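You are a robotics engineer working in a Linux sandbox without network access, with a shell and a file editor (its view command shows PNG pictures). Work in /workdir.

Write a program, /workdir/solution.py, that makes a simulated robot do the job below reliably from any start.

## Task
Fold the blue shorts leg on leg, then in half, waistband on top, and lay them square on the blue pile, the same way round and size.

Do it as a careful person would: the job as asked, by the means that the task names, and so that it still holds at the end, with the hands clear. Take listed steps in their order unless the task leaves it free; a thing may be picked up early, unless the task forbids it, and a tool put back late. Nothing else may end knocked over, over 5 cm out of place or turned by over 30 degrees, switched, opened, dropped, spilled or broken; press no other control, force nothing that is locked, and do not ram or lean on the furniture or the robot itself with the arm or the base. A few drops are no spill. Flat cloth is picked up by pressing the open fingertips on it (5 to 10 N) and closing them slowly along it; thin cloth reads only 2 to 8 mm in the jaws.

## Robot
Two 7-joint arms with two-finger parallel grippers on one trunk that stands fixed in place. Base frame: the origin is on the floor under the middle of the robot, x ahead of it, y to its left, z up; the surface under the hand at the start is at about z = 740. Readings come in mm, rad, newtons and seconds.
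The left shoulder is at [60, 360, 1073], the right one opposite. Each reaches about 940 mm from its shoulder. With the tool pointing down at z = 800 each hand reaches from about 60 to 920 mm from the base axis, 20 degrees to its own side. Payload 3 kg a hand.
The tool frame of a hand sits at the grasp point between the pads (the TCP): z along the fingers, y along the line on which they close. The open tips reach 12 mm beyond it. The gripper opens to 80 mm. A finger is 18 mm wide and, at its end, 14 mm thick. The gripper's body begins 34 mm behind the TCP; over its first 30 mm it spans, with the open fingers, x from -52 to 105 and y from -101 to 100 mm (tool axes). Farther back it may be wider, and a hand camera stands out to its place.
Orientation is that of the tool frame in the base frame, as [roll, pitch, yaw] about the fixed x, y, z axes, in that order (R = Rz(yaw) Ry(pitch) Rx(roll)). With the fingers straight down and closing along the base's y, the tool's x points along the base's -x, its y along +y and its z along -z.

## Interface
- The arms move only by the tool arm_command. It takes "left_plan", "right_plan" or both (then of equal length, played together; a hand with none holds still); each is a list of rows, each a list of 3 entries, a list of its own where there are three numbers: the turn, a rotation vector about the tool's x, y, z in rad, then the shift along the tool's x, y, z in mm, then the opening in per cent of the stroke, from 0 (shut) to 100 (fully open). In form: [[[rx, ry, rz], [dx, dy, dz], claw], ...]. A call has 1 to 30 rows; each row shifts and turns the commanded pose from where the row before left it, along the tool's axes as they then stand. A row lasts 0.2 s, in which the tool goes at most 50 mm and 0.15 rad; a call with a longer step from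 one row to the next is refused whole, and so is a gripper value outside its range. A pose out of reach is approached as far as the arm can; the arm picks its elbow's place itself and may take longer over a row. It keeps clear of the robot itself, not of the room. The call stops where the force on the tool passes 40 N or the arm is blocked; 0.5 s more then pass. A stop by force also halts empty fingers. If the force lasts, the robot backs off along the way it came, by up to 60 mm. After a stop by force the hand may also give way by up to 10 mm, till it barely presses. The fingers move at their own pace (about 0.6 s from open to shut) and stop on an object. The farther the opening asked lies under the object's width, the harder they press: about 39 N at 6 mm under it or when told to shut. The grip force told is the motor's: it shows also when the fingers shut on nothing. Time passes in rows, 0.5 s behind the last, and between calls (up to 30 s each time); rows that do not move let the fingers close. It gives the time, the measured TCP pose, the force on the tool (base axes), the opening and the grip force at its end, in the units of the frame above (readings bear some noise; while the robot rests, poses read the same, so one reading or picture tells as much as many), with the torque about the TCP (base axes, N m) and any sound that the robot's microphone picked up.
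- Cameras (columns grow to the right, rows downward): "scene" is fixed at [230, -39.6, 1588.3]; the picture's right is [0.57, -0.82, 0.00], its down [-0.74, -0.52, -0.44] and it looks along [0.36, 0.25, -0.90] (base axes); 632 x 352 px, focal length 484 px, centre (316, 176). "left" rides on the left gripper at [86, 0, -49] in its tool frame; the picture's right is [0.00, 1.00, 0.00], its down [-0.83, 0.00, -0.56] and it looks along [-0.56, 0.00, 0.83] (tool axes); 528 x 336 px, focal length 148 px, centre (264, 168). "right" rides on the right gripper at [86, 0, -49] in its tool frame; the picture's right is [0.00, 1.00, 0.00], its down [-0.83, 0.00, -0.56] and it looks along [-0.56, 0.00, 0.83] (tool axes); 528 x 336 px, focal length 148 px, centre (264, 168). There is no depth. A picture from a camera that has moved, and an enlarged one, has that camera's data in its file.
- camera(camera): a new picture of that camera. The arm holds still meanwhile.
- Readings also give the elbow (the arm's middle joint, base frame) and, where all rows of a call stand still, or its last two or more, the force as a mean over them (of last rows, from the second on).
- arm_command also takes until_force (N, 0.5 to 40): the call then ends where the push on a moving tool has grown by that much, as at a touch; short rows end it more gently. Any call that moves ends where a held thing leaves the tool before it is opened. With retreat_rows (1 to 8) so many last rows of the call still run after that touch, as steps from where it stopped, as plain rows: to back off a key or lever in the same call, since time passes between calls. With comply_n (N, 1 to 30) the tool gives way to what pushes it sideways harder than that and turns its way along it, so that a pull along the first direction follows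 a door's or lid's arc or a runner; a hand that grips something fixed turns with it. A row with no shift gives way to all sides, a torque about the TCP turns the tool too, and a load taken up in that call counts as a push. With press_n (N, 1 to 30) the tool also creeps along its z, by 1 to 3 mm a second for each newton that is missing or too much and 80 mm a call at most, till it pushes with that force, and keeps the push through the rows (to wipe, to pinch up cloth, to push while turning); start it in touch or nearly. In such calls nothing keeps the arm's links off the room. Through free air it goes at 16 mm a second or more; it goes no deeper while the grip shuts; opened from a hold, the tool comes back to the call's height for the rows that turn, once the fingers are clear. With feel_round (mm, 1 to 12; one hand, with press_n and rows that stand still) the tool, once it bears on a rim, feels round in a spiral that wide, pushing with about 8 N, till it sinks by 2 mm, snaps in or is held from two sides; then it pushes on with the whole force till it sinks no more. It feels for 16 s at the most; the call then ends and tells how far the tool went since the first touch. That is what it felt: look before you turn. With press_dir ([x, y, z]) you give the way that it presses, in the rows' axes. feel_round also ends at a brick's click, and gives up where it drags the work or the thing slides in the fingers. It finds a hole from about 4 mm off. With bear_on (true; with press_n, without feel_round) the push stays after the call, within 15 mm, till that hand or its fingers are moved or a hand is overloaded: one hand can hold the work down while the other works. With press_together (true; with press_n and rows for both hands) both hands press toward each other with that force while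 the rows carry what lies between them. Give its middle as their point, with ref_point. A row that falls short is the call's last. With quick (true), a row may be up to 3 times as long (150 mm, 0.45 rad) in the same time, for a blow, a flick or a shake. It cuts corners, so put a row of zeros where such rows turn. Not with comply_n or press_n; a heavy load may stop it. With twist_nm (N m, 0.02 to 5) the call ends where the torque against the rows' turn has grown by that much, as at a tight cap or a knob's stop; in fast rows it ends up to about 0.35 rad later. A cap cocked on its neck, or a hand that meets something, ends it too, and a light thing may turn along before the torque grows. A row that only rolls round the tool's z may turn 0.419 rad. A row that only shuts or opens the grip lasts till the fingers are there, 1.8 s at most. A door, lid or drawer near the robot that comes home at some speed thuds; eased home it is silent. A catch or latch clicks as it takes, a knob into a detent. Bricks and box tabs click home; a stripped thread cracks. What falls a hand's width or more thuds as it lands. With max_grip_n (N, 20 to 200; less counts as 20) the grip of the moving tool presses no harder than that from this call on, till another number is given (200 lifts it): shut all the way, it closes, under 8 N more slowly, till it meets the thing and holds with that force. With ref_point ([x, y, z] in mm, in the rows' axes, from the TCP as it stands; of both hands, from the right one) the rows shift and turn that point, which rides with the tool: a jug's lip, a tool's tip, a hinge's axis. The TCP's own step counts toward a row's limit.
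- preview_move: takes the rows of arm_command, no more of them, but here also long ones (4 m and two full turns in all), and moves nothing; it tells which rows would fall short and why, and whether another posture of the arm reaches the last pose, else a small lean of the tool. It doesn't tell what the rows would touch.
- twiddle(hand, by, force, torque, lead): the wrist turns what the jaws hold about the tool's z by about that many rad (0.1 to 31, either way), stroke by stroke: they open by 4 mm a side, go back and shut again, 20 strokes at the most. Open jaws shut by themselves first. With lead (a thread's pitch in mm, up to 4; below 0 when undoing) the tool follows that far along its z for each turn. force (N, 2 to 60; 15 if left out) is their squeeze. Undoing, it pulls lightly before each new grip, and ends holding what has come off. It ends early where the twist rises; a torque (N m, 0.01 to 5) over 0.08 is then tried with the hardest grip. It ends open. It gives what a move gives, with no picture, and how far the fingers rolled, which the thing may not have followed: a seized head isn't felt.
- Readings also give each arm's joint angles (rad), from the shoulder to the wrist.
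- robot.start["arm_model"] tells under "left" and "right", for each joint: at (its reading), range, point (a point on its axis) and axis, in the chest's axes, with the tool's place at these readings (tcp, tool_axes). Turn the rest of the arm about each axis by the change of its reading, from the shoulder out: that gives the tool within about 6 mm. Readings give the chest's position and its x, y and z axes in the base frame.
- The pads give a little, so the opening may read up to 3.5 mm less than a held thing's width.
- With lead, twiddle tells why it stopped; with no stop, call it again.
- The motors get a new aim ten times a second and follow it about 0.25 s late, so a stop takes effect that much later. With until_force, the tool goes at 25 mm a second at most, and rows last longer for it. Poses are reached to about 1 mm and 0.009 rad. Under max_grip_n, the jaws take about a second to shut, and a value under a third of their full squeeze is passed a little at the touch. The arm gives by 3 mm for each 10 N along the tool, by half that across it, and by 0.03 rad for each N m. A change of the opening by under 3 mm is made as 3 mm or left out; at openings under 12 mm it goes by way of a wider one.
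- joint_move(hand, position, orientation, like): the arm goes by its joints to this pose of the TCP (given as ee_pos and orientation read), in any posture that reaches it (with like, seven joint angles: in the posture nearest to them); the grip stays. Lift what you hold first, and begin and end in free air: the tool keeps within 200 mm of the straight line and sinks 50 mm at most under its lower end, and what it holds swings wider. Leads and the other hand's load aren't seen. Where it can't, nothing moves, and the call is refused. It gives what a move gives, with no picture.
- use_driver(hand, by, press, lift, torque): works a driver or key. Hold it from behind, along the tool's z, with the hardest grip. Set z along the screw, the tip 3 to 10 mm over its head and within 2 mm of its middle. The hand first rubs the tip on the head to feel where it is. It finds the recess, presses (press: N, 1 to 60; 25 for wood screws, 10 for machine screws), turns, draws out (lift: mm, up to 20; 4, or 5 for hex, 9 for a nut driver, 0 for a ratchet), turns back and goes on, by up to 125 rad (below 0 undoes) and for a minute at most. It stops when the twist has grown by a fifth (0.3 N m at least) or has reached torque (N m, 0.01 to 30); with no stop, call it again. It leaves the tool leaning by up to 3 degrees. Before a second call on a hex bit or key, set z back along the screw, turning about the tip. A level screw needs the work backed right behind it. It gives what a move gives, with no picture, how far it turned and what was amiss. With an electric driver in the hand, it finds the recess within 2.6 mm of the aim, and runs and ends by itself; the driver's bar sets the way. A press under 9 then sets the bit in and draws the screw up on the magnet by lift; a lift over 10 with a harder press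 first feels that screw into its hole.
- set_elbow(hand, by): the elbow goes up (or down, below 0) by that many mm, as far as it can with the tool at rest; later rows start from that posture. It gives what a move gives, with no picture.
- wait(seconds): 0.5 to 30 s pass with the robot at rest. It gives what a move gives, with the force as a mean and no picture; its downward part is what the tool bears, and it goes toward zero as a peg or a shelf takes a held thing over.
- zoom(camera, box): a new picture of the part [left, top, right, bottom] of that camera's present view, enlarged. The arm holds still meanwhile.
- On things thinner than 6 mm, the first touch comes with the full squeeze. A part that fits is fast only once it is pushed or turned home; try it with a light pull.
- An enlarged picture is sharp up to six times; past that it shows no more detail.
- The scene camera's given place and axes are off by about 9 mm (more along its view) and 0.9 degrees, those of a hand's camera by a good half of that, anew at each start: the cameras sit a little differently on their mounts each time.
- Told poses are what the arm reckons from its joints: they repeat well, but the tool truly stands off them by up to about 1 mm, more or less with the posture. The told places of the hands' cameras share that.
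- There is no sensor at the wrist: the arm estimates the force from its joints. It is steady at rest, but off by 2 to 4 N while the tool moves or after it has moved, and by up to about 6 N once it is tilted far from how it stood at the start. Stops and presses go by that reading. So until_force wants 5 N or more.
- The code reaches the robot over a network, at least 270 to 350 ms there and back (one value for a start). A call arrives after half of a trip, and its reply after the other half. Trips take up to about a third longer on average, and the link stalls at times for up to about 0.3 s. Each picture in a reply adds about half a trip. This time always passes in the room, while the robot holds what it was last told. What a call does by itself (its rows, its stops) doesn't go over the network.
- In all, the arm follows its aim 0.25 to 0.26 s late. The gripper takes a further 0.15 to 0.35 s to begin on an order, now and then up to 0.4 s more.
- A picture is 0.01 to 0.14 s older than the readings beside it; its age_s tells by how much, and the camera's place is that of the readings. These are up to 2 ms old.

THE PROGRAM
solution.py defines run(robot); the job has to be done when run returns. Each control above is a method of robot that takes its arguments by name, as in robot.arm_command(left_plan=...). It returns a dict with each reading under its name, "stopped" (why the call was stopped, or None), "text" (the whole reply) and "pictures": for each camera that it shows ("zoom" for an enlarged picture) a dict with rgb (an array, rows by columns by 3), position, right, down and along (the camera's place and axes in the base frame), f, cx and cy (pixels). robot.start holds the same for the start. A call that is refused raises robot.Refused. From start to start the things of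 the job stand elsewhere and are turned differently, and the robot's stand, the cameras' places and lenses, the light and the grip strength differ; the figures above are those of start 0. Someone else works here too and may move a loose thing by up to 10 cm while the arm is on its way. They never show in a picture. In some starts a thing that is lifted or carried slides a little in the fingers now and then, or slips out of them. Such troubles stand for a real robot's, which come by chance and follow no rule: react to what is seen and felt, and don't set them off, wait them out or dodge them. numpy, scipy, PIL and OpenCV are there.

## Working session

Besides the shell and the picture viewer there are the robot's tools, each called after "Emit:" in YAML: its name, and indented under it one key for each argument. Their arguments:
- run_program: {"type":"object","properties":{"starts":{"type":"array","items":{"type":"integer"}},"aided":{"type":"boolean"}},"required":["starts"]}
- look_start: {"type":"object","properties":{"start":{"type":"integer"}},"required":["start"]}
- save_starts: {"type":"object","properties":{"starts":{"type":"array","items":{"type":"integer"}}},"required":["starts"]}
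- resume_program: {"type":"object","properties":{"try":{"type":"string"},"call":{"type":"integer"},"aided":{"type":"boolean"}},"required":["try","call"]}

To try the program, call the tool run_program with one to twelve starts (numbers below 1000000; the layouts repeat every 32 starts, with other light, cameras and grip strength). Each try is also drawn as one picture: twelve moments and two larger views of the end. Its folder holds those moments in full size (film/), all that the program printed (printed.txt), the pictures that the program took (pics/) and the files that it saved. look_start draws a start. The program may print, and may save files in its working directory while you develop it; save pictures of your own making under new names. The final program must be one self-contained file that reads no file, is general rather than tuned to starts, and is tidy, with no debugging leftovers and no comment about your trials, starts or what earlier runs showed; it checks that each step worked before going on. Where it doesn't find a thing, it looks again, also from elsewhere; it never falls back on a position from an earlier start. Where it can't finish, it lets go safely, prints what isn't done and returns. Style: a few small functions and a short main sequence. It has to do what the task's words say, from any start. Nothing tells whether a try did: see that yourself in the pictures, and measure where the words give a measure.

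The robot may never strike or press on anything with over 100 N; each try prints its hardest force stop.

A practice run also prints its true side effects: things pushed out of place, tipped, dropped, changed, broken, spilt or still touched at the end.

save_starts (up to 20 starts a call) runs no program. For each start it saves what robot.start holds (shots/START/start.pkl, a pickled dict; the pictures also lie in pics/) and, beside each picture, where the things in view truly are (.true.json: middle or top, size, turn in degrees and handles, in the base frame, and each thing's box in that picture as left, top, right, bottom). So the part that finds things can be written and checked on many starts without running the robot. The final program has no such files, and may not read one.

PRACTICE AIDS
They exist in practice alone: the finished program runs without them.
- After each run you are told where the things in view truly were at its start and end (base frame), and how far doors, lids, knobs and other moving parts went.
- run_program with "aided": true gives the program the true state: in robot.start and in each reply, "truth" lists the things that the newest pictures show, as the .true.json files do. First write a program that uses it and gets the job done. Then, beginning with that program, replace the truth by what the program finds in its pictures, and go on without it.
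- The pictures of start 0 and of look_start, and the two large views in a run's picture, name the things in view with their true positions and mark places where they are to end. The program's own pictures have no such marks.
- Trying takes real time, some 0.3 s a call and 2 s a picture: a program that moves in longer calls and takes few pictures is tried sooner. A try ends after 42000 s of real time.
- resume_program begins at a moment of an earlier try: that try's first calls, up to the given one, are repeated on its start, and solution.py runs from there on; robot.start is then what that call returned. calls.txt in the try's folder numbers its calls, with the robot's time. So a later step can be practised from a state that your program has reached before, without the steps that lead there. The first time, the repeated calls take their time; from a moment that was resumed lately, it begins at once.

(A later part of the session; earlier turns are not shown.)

Emit:
run_program:
  starts: [96,98,106,110,111,112,117,121,124,125,127,131]

```text
start 96: the program ran to its end; ended at 140 s after 67 calls; force stops 0; side effects: none; picture: runs/024_start96/film.png
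truly, at the start (base frame, mm): blue shorts middle [578.0, 70.0, 743.0], its own corners (two of the hem, then the upper outer ends) [[340.0, 387.0, 746.0], [340.0, -247.0, 746.0], [820.0, -128.0, 747.0], [819.0, 265.0, 751.0]], the middle of its top edge [820.0, 70.0, 742.0], 100% lying open; folded blue shorts middle [525.0, -464.0, 764.0], turned -83.0 degrees; folded blue shorts middle [518.0, -462.0, 748.0], turned -86.0 degrees
truly, at the end (base frame, mm): blue shorts middle [516.0, -442.0, 781.0], its own corners (two of the hem, then the upper outer ends) [[570.0, -597.0, 773.0], [604.0, -620.0, 780.0], [669.0, -454.0, 773.0], [664.0, -481.0, 789.0]], the middle of its top edge [641.0, -290.0, 794.0], 32% lying open; folded blue shorts middle [525.0, -464.0, 764.0], turned -83.0 degrees; folded blue shorts middle [518.0, -462.0, 748.0], turned -86.0 degrees
The shorts are folded and lie on the pile.

start 98: the program ran to its end; ended at 152 s after 67 calls; force stops 0; side effects: none; picture: runs/024_start98/film.png
truly, at the start (base frame, mm): blue shorts middle [533.0, 110.0, 743.0], its own corners (two of the hem, then the upper outer ends) [[309.0, 437.0, 746.0], [282.0, -196.0, 746.0], [766.0, -98.0, 747.0], [782.0, 294.0, 751.0]], the middle of its top edge [775.0, 100.0, 742.0], 100% lying open
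truly, at the end (base frame, mm): blue shorts middle [486.0, -448.0, 782.0], its own corners (two of the hem, then the upper outer ends) [[514.0, -607.0, 778.0], [531.0, -637.0, 769.0], [622.0, -518.0, 774.0], [623.0, -522.0, 796.0]], the middle of its top edge [650.0, -334.0, 790.0], 31% lying open; folded blue shorts middle [496.0, -472.0, 764.0], turned -97.0 degrees; folded blue shorts middle [490.0, -464.0, 748.0], turned -100.0 degrees
The shorts are folded and lie on the pile.

start 106: the program ran to its end; ended at 148 s after 67 calls; force stops 0; side effects: none; picture: runs/024_start106/film.png
truly, at the start (base frame, mm): blue shorts middle [563.0, 101.0, 743.0], its own corners (two of the hem, then the upper outer ends) [[322.0, 416.0, 746.0], [329.0, -218.0, 746.0], [807.0, -94.0, 747.0], [802.0, 298.0, 751.0]], the middle of its top edge [805.0, 104.0, 742.0], 100% lying open; folded blue shorts middle [506.0, -449.0, 764.0], turned -101.0 degrees; folded blue shorts middle [503.0, -439.0, 748.0], turned -103.0 degrees
truly, at the end (base frame, mm): blue shorts middle [506.0, -416.0, 781.0], its own corners (two of the hem, then the upper outer ends) [[532.0, -610.0, 771.0], [556.0, -594.0, 770.0], [647.0, -470.0, 773.0], [634.0, -506.0, 784.0]], the middle of its top edge [669.0, -316.0, 785.0], 32% lying open; folded blue shorts middle [506.0, -449.0, 764.0], turned -101.0 degrees; folded blue shorts middle [503.0, -439.0, 748.0], turned -103.0 degrees
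The shorts are folded and lie on the pile.

start 110: the program ran to its end; ended at 210 s after 83 calls; force stops 0; side effects: none; picture: runs/024_start110/film.png
truly, at the start (base frame, mm): blue shorts middle [568.0, 120.0, 743.0], its own corners (two of the hem, then the upper outer ends) [[301.0, 413.0, 746.0], [361.0, -218.0, 746.0], [827.0, -54.0, 747.0], [790.0, 336.0, 751.0]], the middle of its top edge [809.0, 143.0, 742.0], 100% lying open; folded blue shorts middle [635.0, -478.0, 764.0], turned -110.0 degrees; folded blue shorts middle [640.0, -465.0, 748.0], turned -112.0 degrees
truly, at the end (base frame, mm): blue shorts middle [618.0, -440.0, 782.0], its own corners (two of the hem, then the upper outer ends) [[631.0, -627.0, 773.0], [640.0, -627.0, 786.0], [749.0, -510.0, 774.0], [735.0, -536.0, 790.0]], the middle of its top edge [786.0, -362.0, 787.0], 31% lying open; folded blue shorts middle [635.0, -478.0, 764.0], turned -110.0 degrees; folded blue shorts middle [640.0, -465.0, 748.0], turned -112.0 degrees
Not done: the shorts do not lie square on the pile (out by 28 mm and 7 degrees)

start 111: the program ran to its end; ended at 141 s after 67 calls; force stops 0; side effects: none; picture: runs/024_start111/film.png
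truly, at the start (base frame, mm): blue shorts middle [578.0, 170.0, 743.0], its own corners (two of the hem, then the upper outer ends) [[340.0, 487.0, 746.0], [340.0, -147.0, 746.0], [820.0, -28.0, 747.0], [819.0, 365.0, 751.0]], the middle of its top edge [820.0, 170.0, 742.0], 100% lying open; folded blue shorts middle [591.0, -346.0, 764.0], turned -106.0 degrees
truly, at the end (base frame, mm): blue shorts middle [590.0, -318.0, 781.0], its own corners (two of the hem, then the upper outer ends) [[601.0, -504.0, 773.0], [601.0, -507.0, 789.0], [724.0, -401.0, 773.0], [710.0, -424.0, 789.0]], the middle of its top edge [771.0, -250.0, 795.0], 31% lying open; folded blue shorts middle [591.0, -346.0, 764.0], turned -106.0 degrees; folded blue shorts middle [592.0, -334.0, 748.0], turned -109.0 degrees
The shorts are folded and lie on the pile.

start 112: the program ran to its end; ended at 153 s after 67 calls; force stops 0; side effects: none; picture: runs/024_start112/film.png
truly, at the start (base frame, mm): blue shorts middle [559.0, 220.0, 743.0], its own corners (two of the hem, then the upper outer ends) [[344.0, 553.0, 746.0], [300.0, -79.0, 747.0], [786.0, 6.0, 747.0], [813.0, 397.0, 751.0]], the middle of its top edge [800.0, 203.0, 742.0], 100% lying open; folded blue shorts middle [522.0, -339.0, 764.0], turned -88.0 degrees; folded blue shorts middle [514.0, -340.0, 748.0], turned -90.0 degrees
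truly, at the end (base frame, mm): blue shorts middle [512.0, -312.0, 781.0], its own corners (two of the hem, then the upper outer ends) [[576.0, -487.0, 773.0], [602.0, -476.0, 774.0], [665.0, -331.0, 774.0], [657.0, -360.0, 788.0]], the middle of its top edge [642.0, -167.0, 788.0], 32% lying open; folded blue shorts middle [522.0, -339.0, 764.0], turned -88.0 degrees; folded blue shorts middle [514.0, -340.0, 748.0], turned -90.0 degrees
The shorts are folded and lie on the pile.

start 117: the program ran to its end; ended at 146 s after 67 calls; force stops 0; side effects: none; picture: runs/024_start117/film.png
truly, at the start (base frame, mm): blue shorts middle [570.0, 161.0, 743.0], its own corners (two of the hem, then the upper outer ends) [[350.0, 491.0, 746.0], [316.0, -143.0, 746.0], [800.0, -50.0, 747.0], [821.0, 343.0, 751.0]], the middle of its top edge [812.0, 148.0, 742.0], 100% lying open
truly, at the end (base frame, mm): blue shorts middle [543.0, -385.0, 782.0], its own corners (two of the hem, then the upper outer ends) [[560.0, -546.0, 773.0], [558.0, -574.0, 782.0], [678.0, -469.0, 773.0], [665.0, -487.0, 792.0]], the middle of its top edge [724.0, -304.0, 793.0], 31% lying open; folded blue shorts middle [546.0, -412.0, 764.0], turned -105.0 degrees; folded blue shorts middle [546.0, -401.0, 748.0], turned -107.0 degrees
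The shorts are folded and lie on the pile.

start 121: the program ran to its end; ended at 151 s after 67 calls; force stops 0; side effects: none; picture: runs/024_start121/film.png
truly, at the start (base frame, mm): blue shorts middle [620.0, 112.0, 743.0], its own corners (two of the hem, then the upper outer ends) [[381.0, 428.0, 747.0], [383.0, -206.0, 747.0], [862.0, -85.0, 747.0], [860.0, 308.0, 751.0]], the middle of its top edge [862.0, 113.0, 742.0], 100% lying open; folded blue shorts middle [603.0, -481.0, 764.0], turned -84.0 degrees; folded blue shorts middle [596.0, -479.0, 748.0], turned -86.0 degrees
truly, at the end (base frame, mm): blue shorts middle [588.0, -462.0, 782.0], its own corners (two of the hem, then the upper outer ends) [[670.0, -631.0, 773.0], [678.0, -628.0, 783.0], [741.0, -480.0, 774.0], [732.0, -516.0, 789.0]], the middle of its top edge [722.0, -324.0, 794.0], 31% lying open; folded blue shorts middle [603.0, -481.0, 764.0], turned -84.0 degrees; folded blue shorts middle [596.0, -479.0, 748.0], turned -86.0 degrees
The shorts are folded and lie on the pile.

start 124: the program ran to its end; ended at 146 s after 69 calls; force stops 0; side effects: none; picture: runs/024_start124/film.png
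truly, at the start (base frame, mm): blue shorts middle [578.0, 70.0, 743.0], its own corners (two of the hem, then the upper outer ends) [[340.0, 387.0, 746.0], [340.0, -247.0, 746.0], [820.0, -128.0, 747.0], [819.0, 265.0, 751.0]], the middle of its top edge [820.0, 70.0, 742.0], 100% lying open; folded blue shorts middle [661.0, -451.0, 764.0], turned -93.0 degrees; folded blue shorts middle [652.0, -448.0, 748.0], turned -96.0 degrees
truly, at the end (base frame, mm): blue shorts middle [648.0, -431.0, 782.0], its own corners (two of the hem, then the upper outer ends) [[691.0, -616.0, 763.0], [710.0, -613.0, 773.0], [796.0, -473.0, 774.0], [797.0, -492.0, 791.0]], the middle of its top edge [796.0, -299.0, 791.0], 31% lying open; folded blue shorts middle [661.0, -451.0, 764.0], turned -93.0 degrees; folded blue shorts middle [652.0, -448.0, 748.0], turned -96.0 degrees
The shorts are folded and lie on the pile.

start 125: the program ran to its end; ended at 159 s after 71 calls; force stops 0; side effects: none; picture: runs/024_start125/film.png
truly, at the start (base frame, mm): blue shorts middle [578.0, 70.0, 743.0], its own corners (two of the hem, then the upper outer ends) [[340.0, 387.0, 746.0], [340.0, -247.0, 746.0], [820.0, -128.0, 747.0], [819.0, 265.0, 751.0]], the middle of its top edge [820.0, 70.0, 742.0], 100% lying open; folded blue shorts middle [587.0, -466.0, 764.0], turned -77.0 degrees; folded blue shorts middle [581.0, -460.0, 748.0], turned -79.0 degrees
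truly, at the end (base frame, mm): blue shorts middle [574.0, -440.0, 782.0], its own corners (two of the hem, then the upper outer ends) [[652.0, -585.0, 773.0], [697.0, -582.0, 769.0], [722.0, -427.0, 773.0], [725.0, -460.0, 786.0]], the middle of its top edge [673.0, -275.0, 781.0], 32% lying open; folded blue shorts middle [587.0, -466.0, 764.0], turned -77.0 degrees; folded blue shorts middle [581.0, -460.0, 748.0], turned -79.0 degrees
The shorts are folded and lie on the pile.

start 127: the program ran to its end; ended at 150 s after 70 calls; force stops 0; side effects: none; picture: runs/024_start127/film.png
truly, at the start (base frame, mm): blue shorts middle [556.0, 213.0, 743.0], its own corners (two of the hem, then the upper outer ends) [[297.0, 513.0, 746.0], [341.0, -120.0, 746.0], [811.0, 32.0, 747.0], [783.0, 424.0, 751.0]], the middle of its top edge [797.0, 230.0, 742.0], 100% lying open
truly, at the end (base frame, mm): blue shorts middle [606.0, -373.0, 782.0], its own corners (two of the hem, then the upper outer ends) [[656.0, -497.0, 774.0], [676.0, -556.0, 769.0], [760.0, -424.0, 774.0], [754.0, -426.0, 798.0]], the middle of its top edge [756.0, -239.0, 791.0], 31% lying open; folded blue shorts middle [612.0, -398.0, 764.0], turned -89.0 degrees; folded blue shorts middle [604.0, -400.0, 748.0], turned -92.0 degrees
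The shorts are folded and lie on the pile.

start 131: the program ran to its end; ended at 170 s after 75 calls; force stops 0; side effects: none; picture: runs/024_start131/film.png
truly, at the start (base frame, mm): blue shorts middle [578.0, 70.0, 743.0], its own corners (two of the hem, then the upper outer ends) [[340.0, 387.0, 746.0], [340.0, -247.0, 746.0], [820.0, -128.0, 747.0], [819.0, 265.0, 751.0]], the middle of its top edge [820.0, 70.0, 742.0], 100% lying open; folded blue shorts middle [664.0, -465.0, 764.0], turned -114.0 degrees; folded blue shorts middle [672.0, -449.0, 748.0], turned -116.0 degrees
truly, at the end (base frame, mm): blue shorts middle [654.0, -428.0, 784.0], its own corners (two of the hem, then the upper outer ends) [[646.0, -607.0, 773.0], [658.0, -608.0, 781.0], [762.0, -521.0, 773.0], [779.0, -540.0, 790.0]], the middle of its top edge [834.0, -374.0, 791.0], 29% lying open; folded blue shorts middle [664.0, -465.0, 764.0], turned -114.0 degrees; folded blue shorts middle [672.0, -449.0, 748.0], turned -116.0 degrees
The shorts are folded and lie on the pile.
```

```bash
cd /workdir; ls; ls runs | tail -20; ls runs/024_start110 runs/024_start110/pics | head -80; cat runs/024_start110/printed.txt; cat dev/rm.py
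```

```text
__pycache__
dev
pics
runs
shots
solution.py
start0
023_start18
023_start23
023_start24
023_start27
023_start4
023_start5
023_start7
023_start8
024_start106
024_start110
024_start111
024_start112
024_start117
024_start121
024_start124
024_start125
024_start127
024_start131
024_start96
024_start98
runs/024_start110:
calls.txt
film
film.png
pics
printed.txt
solution.py

runs/024_start110/pics:
000_left.json
000_left.png
000_right.json
000_right.png
000_scene.json
000_scene.png
002_left.json
002_left.png
003_right.json
003_right.png
006_left.json
006_left.png
007_right.json
007_right.png
010_left.json
010_left.png
011_right.json
011_right.png
013_left.json
013_left.png
014_right.json
014_right.png
017_left.json
017_left.png
018_right.json
018_right.png
026_left.json
026_left.png
027_right.json
027_right.png
042_left.json
042_left.png
065_right.json
065_right.png
067_right.json
067_right.png
070_left.json
070_left.png
071_right.json
071_right.png
087_right.json
087_right.png
097_right.json
097_right.png
107_right.json
107_right.png
Not done: the shorts do not lie square on the pile (out by 28 mm and 7 degrees)
"""result montage in the pile's frame, calibrated: rm.py RUN [cols] [starts] [tag]"""
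import sys,glob,cv2,numpy as np,os,pickle,re,ast
sys.path.insert(0,'dev'); from p1_see import *
run=sys.argv[1]; cols=int(sys.argv[2]) if len(sys.argv)>2 else 4
ds=sorted(glob.glob(f'runs/{run}_start*'),key=lambda d:int(d.split('start')[1]))
if len(sys.argv)>3 and sys.argv[3]!='-': ds=[f'runs/{run}_start{s}' for s in sys.argv[3].split(',')]
tag=sys.argv[4] if len(sys.argv)>4 else 'stack-r'
W=1680//cols; res=440/W; ims=[]
for d in ds:
    fs=sorted(glob.glob(f'{d}/v[0-9][0-9]_{tag}.pkl'))
    if not fs: continue
    L=[l for l in open(d+'/log.txt') if l.startswith('PILE')]
    m=re.search(r'\], ([-\d.]+), (\[[^\]]*\])\)',L[-1])
    if m: ps=float(m[1]); c=np.array(ast.literal_eval(m[2]))
    else:
        P=Patch(pickle.load(open(d+'/piles.pkl','rb'))[0][0]); ps=P.yaw+0.9; c=P.middle+2*P.u-5*P.v
    for f in fs:
     p=pickle.load(open(f,'rb')); V=View(p['hand'],p); u,v=heading(ps),heading(ps+90)
     S,T=np.meshgrid(np.arange(185,-185,-res),np.arange(220,-220,-res)[:W],indexing='ij')
     q=V.pixels(np.array([c[0],c[1],785])+S[...,None]*u+T[...,None]*v,p['mounts']).astype(np.float32)
     im=cv2.remap(p['rgb'],q,None,cv2.INTER_CUBIC)[:,:,::-1].copy(); im=np.clip(255*(im/255.)**0.75,0,255).astype(np.uint8)
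     cv2.rectangle(im,(int((220-158.5)/res),int((185-139)/res)),(int((220+158.5)/res),int((185+139)/res)),(0,255,255),1)
     cv2.putText(im,d.split('start')[1],(4,16),0,0.55,(0,0,255),2); ims.append(im)
while len(ims)%cols: ims.append(np.zeros_like(ims[0]))
cv2.imwrite('dev/a.png',np.vstack([np.hstack(ims[i:i+cols]) for i in range(0,len(ims),cols)]))
```

```bash
cd /workdir; cat solution.py
```

```text
"""Fold the blue shorts leg on leg, then in half, and lay them on the blue pile.

Lengths are in mm and angles in degrees. On a piece of cloth, s runs from its near edge
away from the robot and t from its middle to the left.
"""
from contextlib import suppress

import cv2
import numpy as np
from scipy.ndimage import gaussian_filter1d, map_coordinates
from scipy.optimize import least_squares
from scipy.signal import find_peaks
from scipy.spatial.transform import Rotation as Rot

HANDS = ('left', 'right')
UP = np.array([0.0, 0.0, 1.0])
TABLE = 740.0
CLOTH = TABLE + 4           # height of the rim of flat cloth
TIP = 12.0                  # the fingertips reach this far beyond the TCP
GRIPPER = np.array([[226, 192], [302, 192], [368, 262], [528, 262],
                    [528, 336], [0, 336], [0, 262], [160, 262]])   # pixels that the shut hand hides


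class Failed(Exception):
    """A step did not work."""


def heading(yaw):
    return np.array([np.cos(np.radians(yaw)), np.sin(np.radians(yaw)), 0.0])


# ---------------------------------------------------------------- seeing

def sample(image, pixels):
    return map_coordinates(image, [pixels[..., 1], pixels[..., 0]], order=1, mode='nearest')


class View:
    """A hand camera's picture; blue is 1 on the cloth and 0 off it, free is 1 where the hand hides nothing."""

    def __init__(self, hand, picture):
        self.hand = hand
        self.place = np.array(picture['position'], float)
        self.axes = np.array([picture['right'], picture['down'], picture['along']], float).T
        self.focal, self.centre = picture['f'], np.array([picture['cx'], picture['cy']]) - 0.5
        self.rgb = cv2.GaussianBlur(picture['rgb'].astype(np.float32), (0, 0), 0.7)
        self.free = np.zeros(self.rgb.shape[:2], np.uint8)
        self.free[3:-3, 3:-3] = 1
        cv2.fillPoly(self.free, [GRIPPER], 0)
        red, blue = self.rgb[..., 0], self.rgb[..., 2]
        hue, lit = (blue + 8) / (red + 8), (self.free > 0) & (self.rgb.max(2) > 40)
        cloth = lit & (hue > 1.22)
        rim = lit & ~cloth & (cv2.dilate(cloth.astype(np.uint8), np.ones((15, 15))) > 0)
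        excess = blue - (np.median(hue[rim]) if rim.any() else 1) * red
        self.blue = excess / (np.median(excess[cloth]) if cloth.any() else 255)

    def camera(self, mounts):
        """Place and axes of the camera, corrected by the shift and turn of its mount."""
        mount = mounts[self.hand]
        return self.place + self.axes @ mount[:3], self.axes @ Rot.from_rotvec(mount[3:]).as_matrix()

    def pixels(self, points, mounts):
        place, axes = self.camera(mounts)
        rays = (points - place) @ axes
        return self.focal * rays[..., :2] / np.maximum(rays[..., 2:], 1) + self.centre

    def points(self, pixels, z, mounts):
        place, axes = self.camera(mounts)
        rays = np.c_[(pixels - self.centre) / self.focal, np.ones(len(pixels))] @ axes.T
        return place + rays * (z - place[2]) / rays[:, 2:]

    def edges(self):
        """Pixels on the cloth's outline, and each pixel's signed distance from that outline."""
        fine = (cv2.resize(self.blue, None, fx=3, fy=3, interpolation=cv2.INTER_CUBIC) > 0.5).astype(np.uint8)
        outside, inside = (cv2.distanceTransform(mask, cv2.DIST_L2, 0) for mask in (1 - fine, fine))
        distance = cv2.resize((outside - inside + fine - 0.5) / 3, None, fx=1 / 3, fy=1 / 3, interpolation=cv2.INTER_AREA)
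        pixels = (np.argwhere(inside == 1)[::9, ::-1] + 0.5) / 3 - 0.5
        return pixels[sample(self.free, pixels) > 0], distance


def square_yaw(points):
    """The yaw at which the most points line up along or across."""
    def straightness(yaw):
        offsets = [points @ heading(yaw + turn) for turn in (0, 90)]
        counts = [np.bincount((d - d.min() + 10.5).astype(int)).astype(float) for d in offsets]
        return sum((gaussian_filter1d(c, 2.5, mode='constant') ** 2).sum() for c in counts)

    return max(np.arange(-45, 45, 0.25), key=straightness)


class Patch:
    """The outline of a piece of cloth, in a frame along its straight edges."""

    def __init__(self, outline, yaw=None):
        self.outline = outline
        self.area = cv2.contourArea(outline[:, :2].astype(np.float32))
        self.yaw = square_yaw(outline) if yaw is None else yaw
        self.u, self.v = heading(self.yaw), heading(self.yaw + 90)
        s, t = outline @ self.u, outline @ self.v
        near, far = np.median(s[s < s.min() + 15]), np.median(s[s > s.max() - 15])
        self.length, self.width = far - near, np.ptp(t)
        self.origin = near * self.u + (t.min() + t.max()) / 2 * self.v
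        self.middle = self.origin + self.length / 2 * self.u

    def at(self, s, t, height=0.0):
        """The TCP's place with the fingertips that high over the table at s, t."""
        return self.origin + s * self.u + t * self.v + (TABLE + TIP + height) * UP

    def local(self, points):
        return (points - self.origin) @ np.c_[self.u, self.v]

    def sides(self, s):
        """t of the right and the left edge at s."""
        along, across = self.local(self.outline).T
        band = across[abs(along - s) < 6]
        return (band.min(), band.max()) if len(band) else (0.0, 0.0)


def patches(views, mounts, z=CLOTH, beside=None):
    """The pieces of blue cloth that the views show at height z, the largest first, leaving out the patch beside."""
    x, y = np.meshgrid(np.arange(150, 1100, 2.0), np.arange(-850, 800, 2.0), indexing='ij')
    grid = np.dstack([x, y, np.full_like(x, z)])
    total, weights = 0.0, 1e-9
    for view in views:
        pixels, place = view.pixels(grid, mounts).astype(np.float32), view.camera(mounts)[0]
        steepness = (place[2] - z) / np.linalg.norm(grid - place, axis=-1)
        weight = cv2.remap(view.free, pixels, None, cv2.INTER_NEAREST) * steepness ** 6
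        total, weights = total + weight * cv2.remap(view.blue, pixels, None, cv2.INTER_LINEAR), weights + weight
    mask = (total / weights > 0.5).astype(np.uint8)
    if beside:
        cv2.fillPoly(mask, [((beside.outline - grid[0, 0])[:, 1::-1] / 2).astype(np.int32)], 0)
    mask = cv2.morphologyEx(mask, cv2.MORPH_OPEN, np.ones((11, 11) if beside else (3, 3)))
    contours = cv2.findContours(mask, cv2.RETR_EXTERNAL, cv2.CHAIN_APPROX_NONE)[0]
    found = [Patch(grid[c[:, 0, 1], c[:, 0, 0]]) for c in contours if cv2.contourArea(c) > 90 ** 2]
    return sorted(found, key=lambda patch: -patch.area)


def fit_mounts(views, flat, mounts):
    """The cameras' mount errors that make all views agree on a flat patch, and what is left over in pixels."""
    polygon, pairs = flat.outline[:, :2].astype(np.float32), []
    edges = [view.edges() for view in views]
    for view, (pixels, _) in zip(views, edges):
        points = view.points(pixels, CLOTH, mounts)
        near = np.array([abs(cv2.pointPolygonTest(polygon, tuple(p[:2]), True)) < 30 for p in points], bool)
        for other, (_, distance) in zip(views, edges):
            clear = sample(cv2.erode(other.free, np.ones((17, 17))), other.pixels(points, mounts)) > 0
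            if other is not view:
                pairs.append((view, pixels[near & clear], other, distance))

    def scaled(x):
        return dict(zip(HANDS, x.reshape(2, 6) * [6, 6, 8, 0.01, 0.01, 0.01]))

    def misfit(x):
        trial = scaled(x)
        return np.concatenate([sample(distance, other.pixels(view.points(pixels, CLOTH, trial), trial))
                               for view, pixels, other, distance in pairs] + [x])

    fit = least_squares(misfit, np.zeros(12), loss='soft_l1', f_scale=0.7, max_nfev=30)
    return scaled(fit.x), np.percentile(abs(fit.fun), 75)


def table_edge(views, mounts, shorts):
    """x of the table's near edge in front of the shorts, or of the hem if no edge shows."""
    xs = shorts.outline[:, 0].min() - 6 - np.arange(150.0)
    x, y = np.meshgrid(xs, shorts.middle[1] + np.arange(-250, 250, 5.0), indexing='ij')
    grid, steps = np.dstack([x, y, np.full_like(x, TABLE)]), []
    for view in views:
        pixels = view.pixels(grid, mounts)
        colour = np.log(np.dstack([sample(view.rgb[..., c], pixels) for c in range(3)]) + 10)
        clear = sample(view.free, pixels).all(axis=0)
        steps.append(np.linalg.norm(colour[6:] - colour[:-6], axis=-1)[:, clear])
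    step = np.median(np.hstack(steps + [np.zeros((len(xs) - 6, 1))]), axis=1)
    peaks = find_peaks(step, height=0.1, prominence=0.05)[0]
    return xs[3 + peaks[0]] if len(peaks) else xs[0]


def waistband(view, mounts, pile, z):
    """s of the waistband's edge at t = 75 and its slant, from the nearest seam across the top of the stack."""
    ss, slants = np.arange(130.0, pile.length), np.arange(-12.0, 19)
    s, slant, t = np.meshgrid(ss, slants, np.arange(25.0, 126, 2), indexing='ij')
    grid = pile.origin + np.stack([s - (t - 75) * np.tan(np.radians(slant)), t], -1) @ [pile.u, pile.v] + z * UP
    shade = np.log(sample(view.rgb.sum(2), view.pixels(grid, mounts)) + 10)
    dark = gaussian_filter1d(shade, 2.5, axis=0, order=2).mean(2)
    peaks = find_peaks(dark.max(1), height=0.002, distance=12)[0]
    if not len(peaks):
        raise Failed('no waistband shows on top')
    return ss[peaks[0]] + 39, slants[dark[peaks[0]].argmax()]


# ---------------------------------------------------------------- moving

def tool(yaw, lean=0.0, roll=0.0):
    """Fingers down; at yaw 0 they close along y, lean points them toward +x and roll toward +y."""
    return Rot.from_euler('ZXY', [yaw, roll, 180 - lean], degrees=True)


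def eye(point, height, yaw, lean):
    """The pose of a shut hand whose camera stands that high over the table at point."""
    turn = tool(yaw, lean)
    return np.array([point[0], point[1], TABLE + height]) - turn.apply([86, 0, -50]), turn, 0


def left_reaches(place, turn):
    """Whether the left wrist, 207 mm behind the TCP and 88 mm aside, stays within the arm's stretch."""
    along, wrist = turn.apply(UP), place - 207 * turn.apply(UP) - [60, 360, 1073]
    return np.hypot(wrist @ along, np.linalg.norm(np.cross(wrist, along)) - 88) < 708


class Arms:
    """Both arms and their cameras. A pose is (place, turn, opening); a goal maps hands to poses."""

    def __init__(self, robot):
        self.robot, self.state = robot, robot.start
        self.opening = dict.fromkeys(HANDS, 100.0)
        self.mounts = dict.fromkeys(HANDS, np.zeros(6))
        self.holding = False

    def pose(self, hand):
        return (np.array(self.state[hand + '_ee_pos'], float),
                Rot.from_euler('xyz', self.state[hand + '_orientation']), self.opening[hand])

    def width(self, hand):
        return self.state[hand + '_grip_width']

    def play(self, goals, **options):
        """Sends one row for each goal. Returns why the arms were stopped, or None."""
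        for first in range(0, len(goals), 30):
            plans = {}
            for hand in goals[0]:
                poses = [self.pose(hand)] + [goal[hand] for goal in goals[first:first + 30]]
                plans[hand + '_plan'] = [[(a.inv() * b).as_rotvec().tolist(), a.inv().apply(q - p).tolist(), float(opening)]
                                         for (p, a, _), (q, b, opening) in zip(poses, poses[1:])]
                self.opening[hand] = poses[-1][2]
            self.state = self.robot.arm_command(**plans, **options)
            if self.state['stopped']:
                return self.state['stopped']
        return None

    def follow(self, goals, step=45, exact=True, **options):
        """Goes through the goals in straight lines and, if exact, checks that the last is reached."""
        rows, last = [], {hand: self.pose(hand) for hand in goals[0]}
        for goal in goals:
            legs = {h: (p, a, goal[h][0] - p, (a.inv() * goal[h][1]).as_rotvec()) for h, (p, a, _) in last.items()}
            count = 1 + int(max(max(np.linalg.norm(d) / step, np.linalg.norm(r) / 0.14) for _, _, d, r in legs.values()))
            rows += [{h: (p + d * k / count, a * Rot.from_rotvec(r * k / count), goal[h][2])
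                      for h, (p, a, d, r) in legs.items()} for k in range(1, count + 1)]
            last = goal
        stopped = self.play(rows, **options)
        short = max(np.linalg.norm(self.pose(hand)[0] - last[hand][0]) for hand in last)
        if exact and (stopped or short > 25):
            raise Failed(f'a move ended {short:.0f} mm short ({stopped or "out of reach"})')

    def go(self, step=45, exact=True, **goal):
        self.follow([goal], step, exact)

    def rise(self, height, **openings):
        self.go(exact=False, **{hand: (self.pose(hand)[0] + height * UP, self.pose(hand)[1], opening)
                                for hand, opening in openings.items()})

    def unwind(self):
        """Brings an arm whose wrist has bent over backward into its first posture again."""
        start = self.robot.start
        for hand in HANDS:
            if self.state[hand + '_joint angles'][5] < 0.05:
                self.rise(100, **self.opening)
                with suppress(self.robot.Refused):
                    self.state = self.robot.joint_move(hand=hand, position=start[hand + '_ee_pos'],
                                                       orientation=start[hand + '_orientation'], like=start[hand + '_joint angles'])

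    def pinch(self, goal, travel, force, rows):
        """Presses the open fingertips on the cloth and shuts them slowly while the hands travel."""
        self.go(25, **{hand: (place - 11 * turn.apply(UP), turn, opening) for hand, (place, turn, opening) in goal.items()})
        start = {hand: self.pose(hand) for hand in goal}
        parts = np.clip(np.arange(-5, rows + 3) / rows, 0, 1)
        if self.play([{h: (p + travel[h] * part, a, opening * (1 - part)) for h, (p, a, opening) in start.items()}
                      for part in parts], press_n=force):
            self.play([{hand: self.pose(hand) for hand in goal}] * 4, press_n=force)

    def look(self, **goal):
        """The views of these hands from these poses, or from as near to them as they get."""
        if not self.holding:
            self.unwind()
        self.follow([goal, goal], exact=False)
        return [View(hand, self.robot.camera(camera=hand)['pictures'][hand]) for hand in goal]


# ---------------------------------------------------------------- finding things

def look_across(arms, point):
    """Both hands' views of what lies about point, from its left and its right."""
    return arms.look(left=eye(point + [0, 245, 0], 400, -90, -6), right=eye(point - [0, 245, 0], 400, 90, -6))


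def survey(arms):
    """Finds the shorts and the pile, and calibrates the hand cameras on the shorts' outline."""
    for x, y in ((520, 25), (600, 120), (480, -100)):
        views = arms.look(left=eye([x, y + 275], 420, 0, -28), right=eye([x, y - 275], 420, 0, -28))
        found = patches(views, arms.mounts)
        if len(found) < 2:
            continue
        shorts, pile = found[0].middle, found[1].middle
< truncated lines 302-323 >
...0]
    raise Failed('the cloth was not found again')


def look_at_pile(arms, point, height=400):
    return arms.look(right=eye(point + [0, 75, 0], height, 90, -34))


def measure_pile(arms, point):
    """The pile's outline, and the height of its top garment's rim, from its length as seen from two heights."""
    far, (high,) = find(arms, look_at_pile, point, CLOTH)
    near, (low,) = find(arms, lambda arms, point: look_at_pile(arms, point, 260), far.middle, CLOTH)
    heights = [view.camera(arms.mounts)[0][2] - CLOTH for view in (high, low)]
    rim = CLOTH + np.clip((far.length - near.length) / (far.length / heights[0] - near.length / heights[1]), 0, 120)
    return nearest([high], arms.mounts, rim, far.middle), rim


# ---------------------------------------------------------------- the job

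HEM_YAW, HEM_LEAN = 30, 26      # the right hand's turn at the hem corner
# Where the hem and the waist corner go once past the fold: out and up, as parts of their distance from it.
HEM_WAY = [(0.083, 0.955), (0.127, 0.89), (0.294, 0.76), (0.54, 0.56), (0.764, 0.3), (0.89, 0.06)]
WAIST_WAY = [(0.087, 0.965), (0.19, 0.915), (0.36, 0.79), (0.58, 0.58), (0.82, 0.28), (1.02, 0.08)]
# Brush strokes: s and t of the holding hand, its lean, the gap between the hands, the stroke's turn toward the hem.
STROKES = [(55, -55, 12, 148, 10), (140, -45, 12, 148, 0), (255, -25, 20, 135, 0), (415, -25, 20, 135, 0)]
SKEW = -3                       # of the second fold, which spreads the legs to the pile's width
GRIP_LEFT, GRIP_RIGHT = 32, 22  # how far inside its ends that fold is held


def slide(arms, shorts, target):
    """Presses on both sides of the flat shorts and slides them square and taut, the middle of their hems to target."""
    s = 0.47 * shorts.length
    right, left = shorts.sides(s)

    def hands(part, height):
        yaw = shorts.yaw * (1 - part)
        middle = shorts.at(0, 0, height) + (target - shorts.origin) * part + s * heading(yaw)
        inset = 28 - 9 * part
        return {'left': (middle + (left - inset) * heading(yaw + 90), tool(yaw - 90), 60),
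                'right': (middle + (right + inset) * heading(yaw + 90), tool(yaw + 90), 60)}

    arms.go(**hands(0, 60))
    arms.go(25, **hands(0, 9))
    rows = 1 + int(max(np.linalg.norm(hands(1, 0)[h][0] - hands(0, 0)[h][0]) for h in HANDS) / 12)
    arms.play([hands(max(k, 0) / rows, 9) for k in range(-6, rows + 1)], press_n=8)
    arms.rise(70, left=60, right=60)


def square_shorts(arms, shorts, pile):
    """Brings the flat shorts square and clear of the pile, to where both hands reach their left side."""
    shorts, views = find(arms, look_across, shorts.middle, CLOTH)
    if np.ptp(shorts.sides(15)) < 1.2 * np.ptp(shorts.sides(shorts.length - 15)):
        raise Failed('the shorts do not lie flat with their hems toward the robot')
    x = max(table_edge(views, arms.mounts, shorts) + 10, 285)
    clear = max(p[1] - shorts.sides(p[0] - x)[0] for p in pile.outline[::8]) + 28
    target, width = np.array([x, max(min(clear, 148), 100 + 0.4 * (x - 285)), 0]), shorts.width
    for _ in range(3):
        if abs(shorts.yaw) < 2.5 and np.linalg.norm(shorts.origin - target) < 16 and shorts.width > width - 14:
            break
        slide(arms, shorts, target)
        shorts, _ = find(arms, look_across, target + shorts.length / 2 * heading(0), CLOTH)
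    return shorts


def grip(arms, goal, travel, force, rows, least):
    """Pinches the cloth, and again with any hand that holds less than least, which is all the layers."""
    arms.go(**{hand: (place + 70 * UP, turn, opening) for hand, (place, turn, opening) in goal.items()})
    arms.holding = True
    for more in (0, 2, 4):
        arms.pinch(goal, travel, force + more, rows)
        goal = {hand: pose for hand, pose in goal.items() if arms.width(hand) < least[hand]}
        if not goal:
            return
        if more < 4:
            for height in (0, 20):
                arms.rise(height, **{hand: pose[2] for hand, pose in goal.items()})
    check_held(arms)


def check_held(arms):
    if min(map(arms.width, HANDS)) < 1:
        raise Failed('a hand does not hold the cloth')


def fold_leg_on_leg(arms, shorts):
    """The right hand takes the left hem corner, the left hand the left waist corner, and both turn that half over."""
    yaw, u, v, top = shorts.yaw, shorts.u, shorts.v, shorts.length - 17
    outward = heading(yaw + HEM_YAW + 90)
    hem = shorts.at(16, shorts.sides(16)[1] - 2, 3) - 32 * outward
    waist = shorts.at(top, shorts.sides(top - 5)[1] - 19, 3)
    arms.go(left=(waist + 130 * UP - 60 * u + 60 * v, tool(yaw - 100), 50), right=(shorts.at(120, -80, 150), tool(yaw + 10), 42))
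    grip(arms, {'left': (waist, tool(yaw - 180, -25), 50), 'right': (hem, tool(yaw + HEM_YAW, HEM_LEAN), 62)},
         {'left': -18 * v, 'right': -23 * outward}, 9, 10, {'left': 3.6, 'right': 2.8})
    (hem_s, hem_r), (waist_s, waist_r) = (shorts.local(arms.pose(hand)[0]) for hand in ('right', 'left'))

    def hands(part, hem, waist):
        lean = np.interp(part, [0, 0.3, 0.6, 1], [HEM_LEAN, HEM_LEAN / 2, 0, -15])
        roll = np.interp(part, [0, 0.05, 0.2, 0.4, 0.7], [0, 3, 31, 31, 0])     # keeps the right arm under the left
        return {'right': (shorts.at(hem_s - 12 * max(0, hem[0]), -hem[0] * hem_r, 3 + hem[1] * hem_r),
                          tool(yaw + HEM_YAW * (1 - part), lean, roll), 0),
                'left': (shorts.at(waist_s, -waist[0] * waist_r, 3 + waist[1] * waist_r), tool(yaw - 180, -25 - 5 * part), 0)}

    way = [hands(a / np.pi, *[(-np.cos(a), 0.97 * np.sin(a))] * 2) for a in np.radians(np.linspace(6, 88, 14))]
    way += [hands(0.53 + 0.47 * w[0], h, w) for h, w in zip(HEM_WAY, WAIST_WAY)]
    arms.follow(way, 26)
    check_held(arms)
    arms.follow([{'left': (arms.pose('left')[0] - back * u + up * UP, arms.pose('left')[1], 50)}
                 for back, up in [(5, 0), (10, 0), (15, 0), (25, 3), (35, 8), (35, 40), (30, 80)]])
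    align_leg(arms, shorts)
    arms.follow([{'right': (arms.pose('right')[0] - out * v + up * UP, arms.pose('right')[1], 50)}
                 for out, up in [(4, 0), (8, 0), (12, 0), (12, 3), (12, 8), (12, 40), (12, 80)]])
    arms.holding = False
    arms.go(right=(shorts.at(60, -200, 120), tool(yaw + 45), 0))


def align_leg(arms, shorts):
    """Draws the top leg on, with the right hand, while its inner edge still shows beside the lower leg's."""
    def inner_edge(outline, limit):
        s, t = shorts.local(outline).T
        return np.max((t - 0.15 * s)[(s > 25) & (s < 90) & (t < limit)], initial=-100)

    arms.go(left=(shorts.at(330, 100, 200), tool(shorts.yaw - 90), 0))
    for _ in range(4):
        seen = nearest(arms.look(left=eye(shorts.at(110, 110), 330, -90, -4)), arms.mounts, CLOTH + 3, shorts.at(200, -100))
        lag = inner_edge(seen.outline, 100) - inner_edge(shorts.outline, 0) if seen else 0
        place, turn, _ = arms.pose('right')
        room = shorts.local(place)[1] + shorts.width / 2 - 12
        if lag < 16 or room < 5:
            return
        arms.go(15, right=(place - min(lag, room, 35) * shorts.v, turn, 0))


def smooth(arms, shorts):
    """From the hem to the waist, the left hand holds the layers down and the right brushes the top one outward."""
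    for s, t, lean, gap, turn in STROKES:
        near, far = (shorts.at(s + ds, shorts.sides(s + ds)[0]) for ds in (-39, 39))
        yaw = np.degrees(np.arctan2(far[1] - near[1], far[0] - near[0])) - turn
        edge, inward = (near + far) / 2, heading(yaw + 90)
        reach = (t - shorts.local(edge)[1]) / (inward @ shorts.v)
        pin, brush = tool(yaw - 90, lean), tool(yaw + 90, 5)
        way = [(50, reach - gap, 55), (20, reach - gap, 30), (8, reach - gap, 11), (8, reach - gap, 11),
               (8, -4, 11), (8, -8, 30), (8, -8, 55)]
        goals = [{'left': (edge + reach * inward + held * UP, pin, 50), 'right': (edge + inside * inward + height * UP, brush, 80)}
                 for held, inside, height in way]
        arms.follow(goals[:1], exact=False)
        arms.follow(goals[1:], 28, exact=False)
        arms.rise(45, left=50, right=80)
        arms.unwind()
    arms.rise(120, left=0, right=0)


def check_strip(arms, shorts, pile):
    """The outline of the shorts folded leg on leg, if they are that, in a frame along the fold."""
    strip, _ = find(arms, look_across, shorts.middle - shorts.width / 4 * shorts.v, CLOTH + 8, pile)
    strip = Patch(strip.outline, square_yaw(strip.outline[strip.local(strip.outline)[:, 0] > strip.length / 2]))
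    if abs(strip.width - shorts.width / 2) > 45 or abs(strip.length - shorts.length) > 40:
        raise Failed('the legs do not lie on each other')
    return strip


def plan_laying(pile, rim):
    """The left hand's place and the hands' yaw at the start and the end of laying, and how much longer to leave the legs.

    Where the left arm cannot reach over the pile, the hands swing in from the left and end nearer.
    """
    yaw = pile.yaw + 0.9 + SKEW
    for swing in range(0, 90, 2):
        over, aside = min(6, swing / 6), 0.4 * max(0, swing - 20)   # the free ends lag behind a swing
        ideal = pile.at(pile.length / 2 - 90 + 2 * over, pile.width / 2 - GRIP_LEFT + 4 - aside, rim - TABLE + 23)
        for short in range(80):
            end = ideal - short * pile.u + min(short, 8) * pile.v
            if left_reaches(end + 10 * UP, tool(yaw - over - 90, 30, 25)):
                break
        longer = np.clip(short - 12, 0, 30)
        top = end + (265 - longer) * heading(pile.yaw - 1 + swing) + 235 * UP
        if left_reaches(top, tool(yaw + swing - 90, 30, 60)):
            break
    return (top, yaw + swing), (end, yaw - over), longer


def fold_onto_pile(arms, strip, pile, rim):
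    """Lifts the strip by its fold line, so that it hangs in half, and lays it on the pile, free ends first."""
    (top, top_yaw), (end, end_yaw), longer = plan_laying(pile, rim)
    s, first = strip.length - pile.length + 8 + longer, strip.yaw + SKEW
    right, left = strip.sides(s - 5)[0] + GRIP_RIGHT, strip.sides(s + 40)[1] - GRIP_LEFT
    grip(arms, {'left': (strip.at(s + 5, left, 5), tool(first - 90, 18), 100), 'right': (strip.at(s - 5, right, 5), tool(first + 90), 100)},
         dict.fromkeys(HANDS, 0), 10, 14, dict.fromkeys(HANDS, 6.5))
    start = arms.pose('left')[0]
    span = (start - arms.pose('right')[0]) @ heading(first + 90) + 3

    def hands(place, yaw, roll, lean=30):
        other = place - span * heading(yaw + 90)
        tilt = np.interp(np.hypot(other[0] - 60, other[1] + 360), [260, 450, 600, 880], [-22, 12, 25, 58]) * min(1, roll / 25)
        return {'left': (place, tool(yaw - 90, lean, roll), 0), 'right': (other, tool(yaw + 90, 0, -tilt), 0)}

    def above(goal, opening=0):
        """The goal with each hand raised by as much as its lower finger dips, tilted and opened."""
        return {hand: (place + (abs(turn.as_matrix()[2, :2]) @ [9, 14 + 0.4 * opening]) * UP, turn, opening)
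                for hand, (place, turn, _) in goal.items()}

    arms.follow([hands(start + height * UP, first, 0, 18) for height in (20, 50, 300)], 30)
    check_held(arms)
    start, parts = arms.pose('left')[0], np.clip(np.arange(1, 20) / 17, 0, 1)
    arms.follow([hands(start + (top + 30 * UP - start) * q, first + (top_yaw - first) * q, 60 * q, 18 + 12 * q)
                 for q in parts ** 2 * (3 - 2 * parts)], 48)
    check_held(arms)
    arms.follow([above(hands(end + (top - end) * q, end_yaw + (top_yaw - end_yaw) * q ** 0.5, 25 + 35 * q)) for q in np.linspace(1, 0, 19)])
    check_held(arms)
    arms.follow([above(hands(end - back * heading(end_yaw) + up * UP, end_yaw, 25), opening) for back, up, opening in
                 [(5, 0, 20), (10, 0, 40), (20, 2, 60), (35, 4, 60), (55, 10, 60), (65, 40, 60), (40, 80, 60)]], exact=False)
    arms.rise(0, left=60, right=60)
    arms.holding = False
    arms.rise(90, left=60, right=60)


def draw_waistband(arms, pile, rim, edge, slant):
    """Pinches the waistband, which lies short or slanted, and draws it to the pile's far edge."""
    tilt, turn, turned = np.tan(np.radians(slant)), tool(pile.yaw + slant), tool(pile.yaw - slant / 4)
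    place = pile.at(edge - 16, 75 + 60 * tilt, rim - TABLE + 16)
    for opening in (50, 38, 62):
        arms.go(right=(place + 60 * UP, turn, opening))
        arms.pinch({'right': (place, turn, opening)}, {'right': 0}, 8, 8)
        start, caught = arms.pose('right')[0], 2.5 < arms.width('right') < 10.5     # any thicker, it holds the legs too
        end = start + 1.05 * (pile.length + 2 - edge + 10 * tilt) * pile.u - 200 * tilt * pile.v
        if caught:
            arms.follow([{'right': pose} for pose in [(start + 14 * UP, turn, 0), (end + 14 * UP, turned, 0), (end, turned, 0)]], 12)
        place_now, turn_now, _ = arms.pose('right')
        arms.follow([{'right': (place_now + 5 * UP, turn_now, wide)} for wide in range(8, 72, 8)])
        arms.rise(80, right=64)
        if caught:
            return


def check_stack(arms, pile, rim):
    """Brings the waistband to the pile's far edge if need be, and checks that the shorts lie square on the pile."""
    arms.go(exact=False, left=(np.array([450, 200, 1000.0]), tool(-45), 0))
    for last in (False, False, True):
        stack, (view,) = find(arms, look_at_pile, pile.middle, rim + 8)
        edge, slant = waistband(view, arms.mounts, pile, rim + 25)
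        short = pile.length - edge + 1.3 * max(slant, 0)
        if last or short < 14 and abs(slant) < 8:
            break
        draw_waistband(arms, pile, rim, edge, slant)
    before, after = pile.local(pile.outline), pile.local(stack.outline)
    over = max(short, *(after.max(0) - before.max(0)), *(before.min(0) - after.min(0)))
    if over > 26 or abs(slant) > 8:
        raise Failed(f'the shorts do not lie square on the pile (out by {over:.0f} mm and {slant:.0f} degrees)')


def withdraw(arms):
    """Sets down what is held, and takes the hands clear."""
    if arms.holding:
        drop = max(0, min(arms.pose(hand)[0][2] for hand in HANDS) - TABLE - 70)
        arms.follow([{hand: (arms.pose(hand)[0] - drop * UP, *arms.pose(hand)[1:]) for hand in HANDS}], exact=False, until_force=12)
        arms.rise(0, left=60, right=60)
    arms.go(exact=False, **{hand: (place + max(0, TABLE + 250 - place[2]) * UP, turn, 60)
                            for hand, (place, turn, _) in zip(HANDS, map(arms.pose, HANDS))})


def run(robot):
    arms = Arms(robot)
    try:
        shorts, pile = survey(arms)
        shorts = square_shorts(arms, shorts, pile)
        fold_leg_on_leg(arms, shorts)
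        smooth(arms, shorts)
        pile, rim = measure_pile(arms, pile.middle)
        fold_onto_pile(arms, check_strip(arms, shorts, pile), pile, rim)
        check_stack(arms, pile, rim)
        print('The shorts are folded and lie on the pile.')
    except (Failed, robot.Refused) as trouble:
        print('Not done:', trouble)
    withdraw(arms)
```

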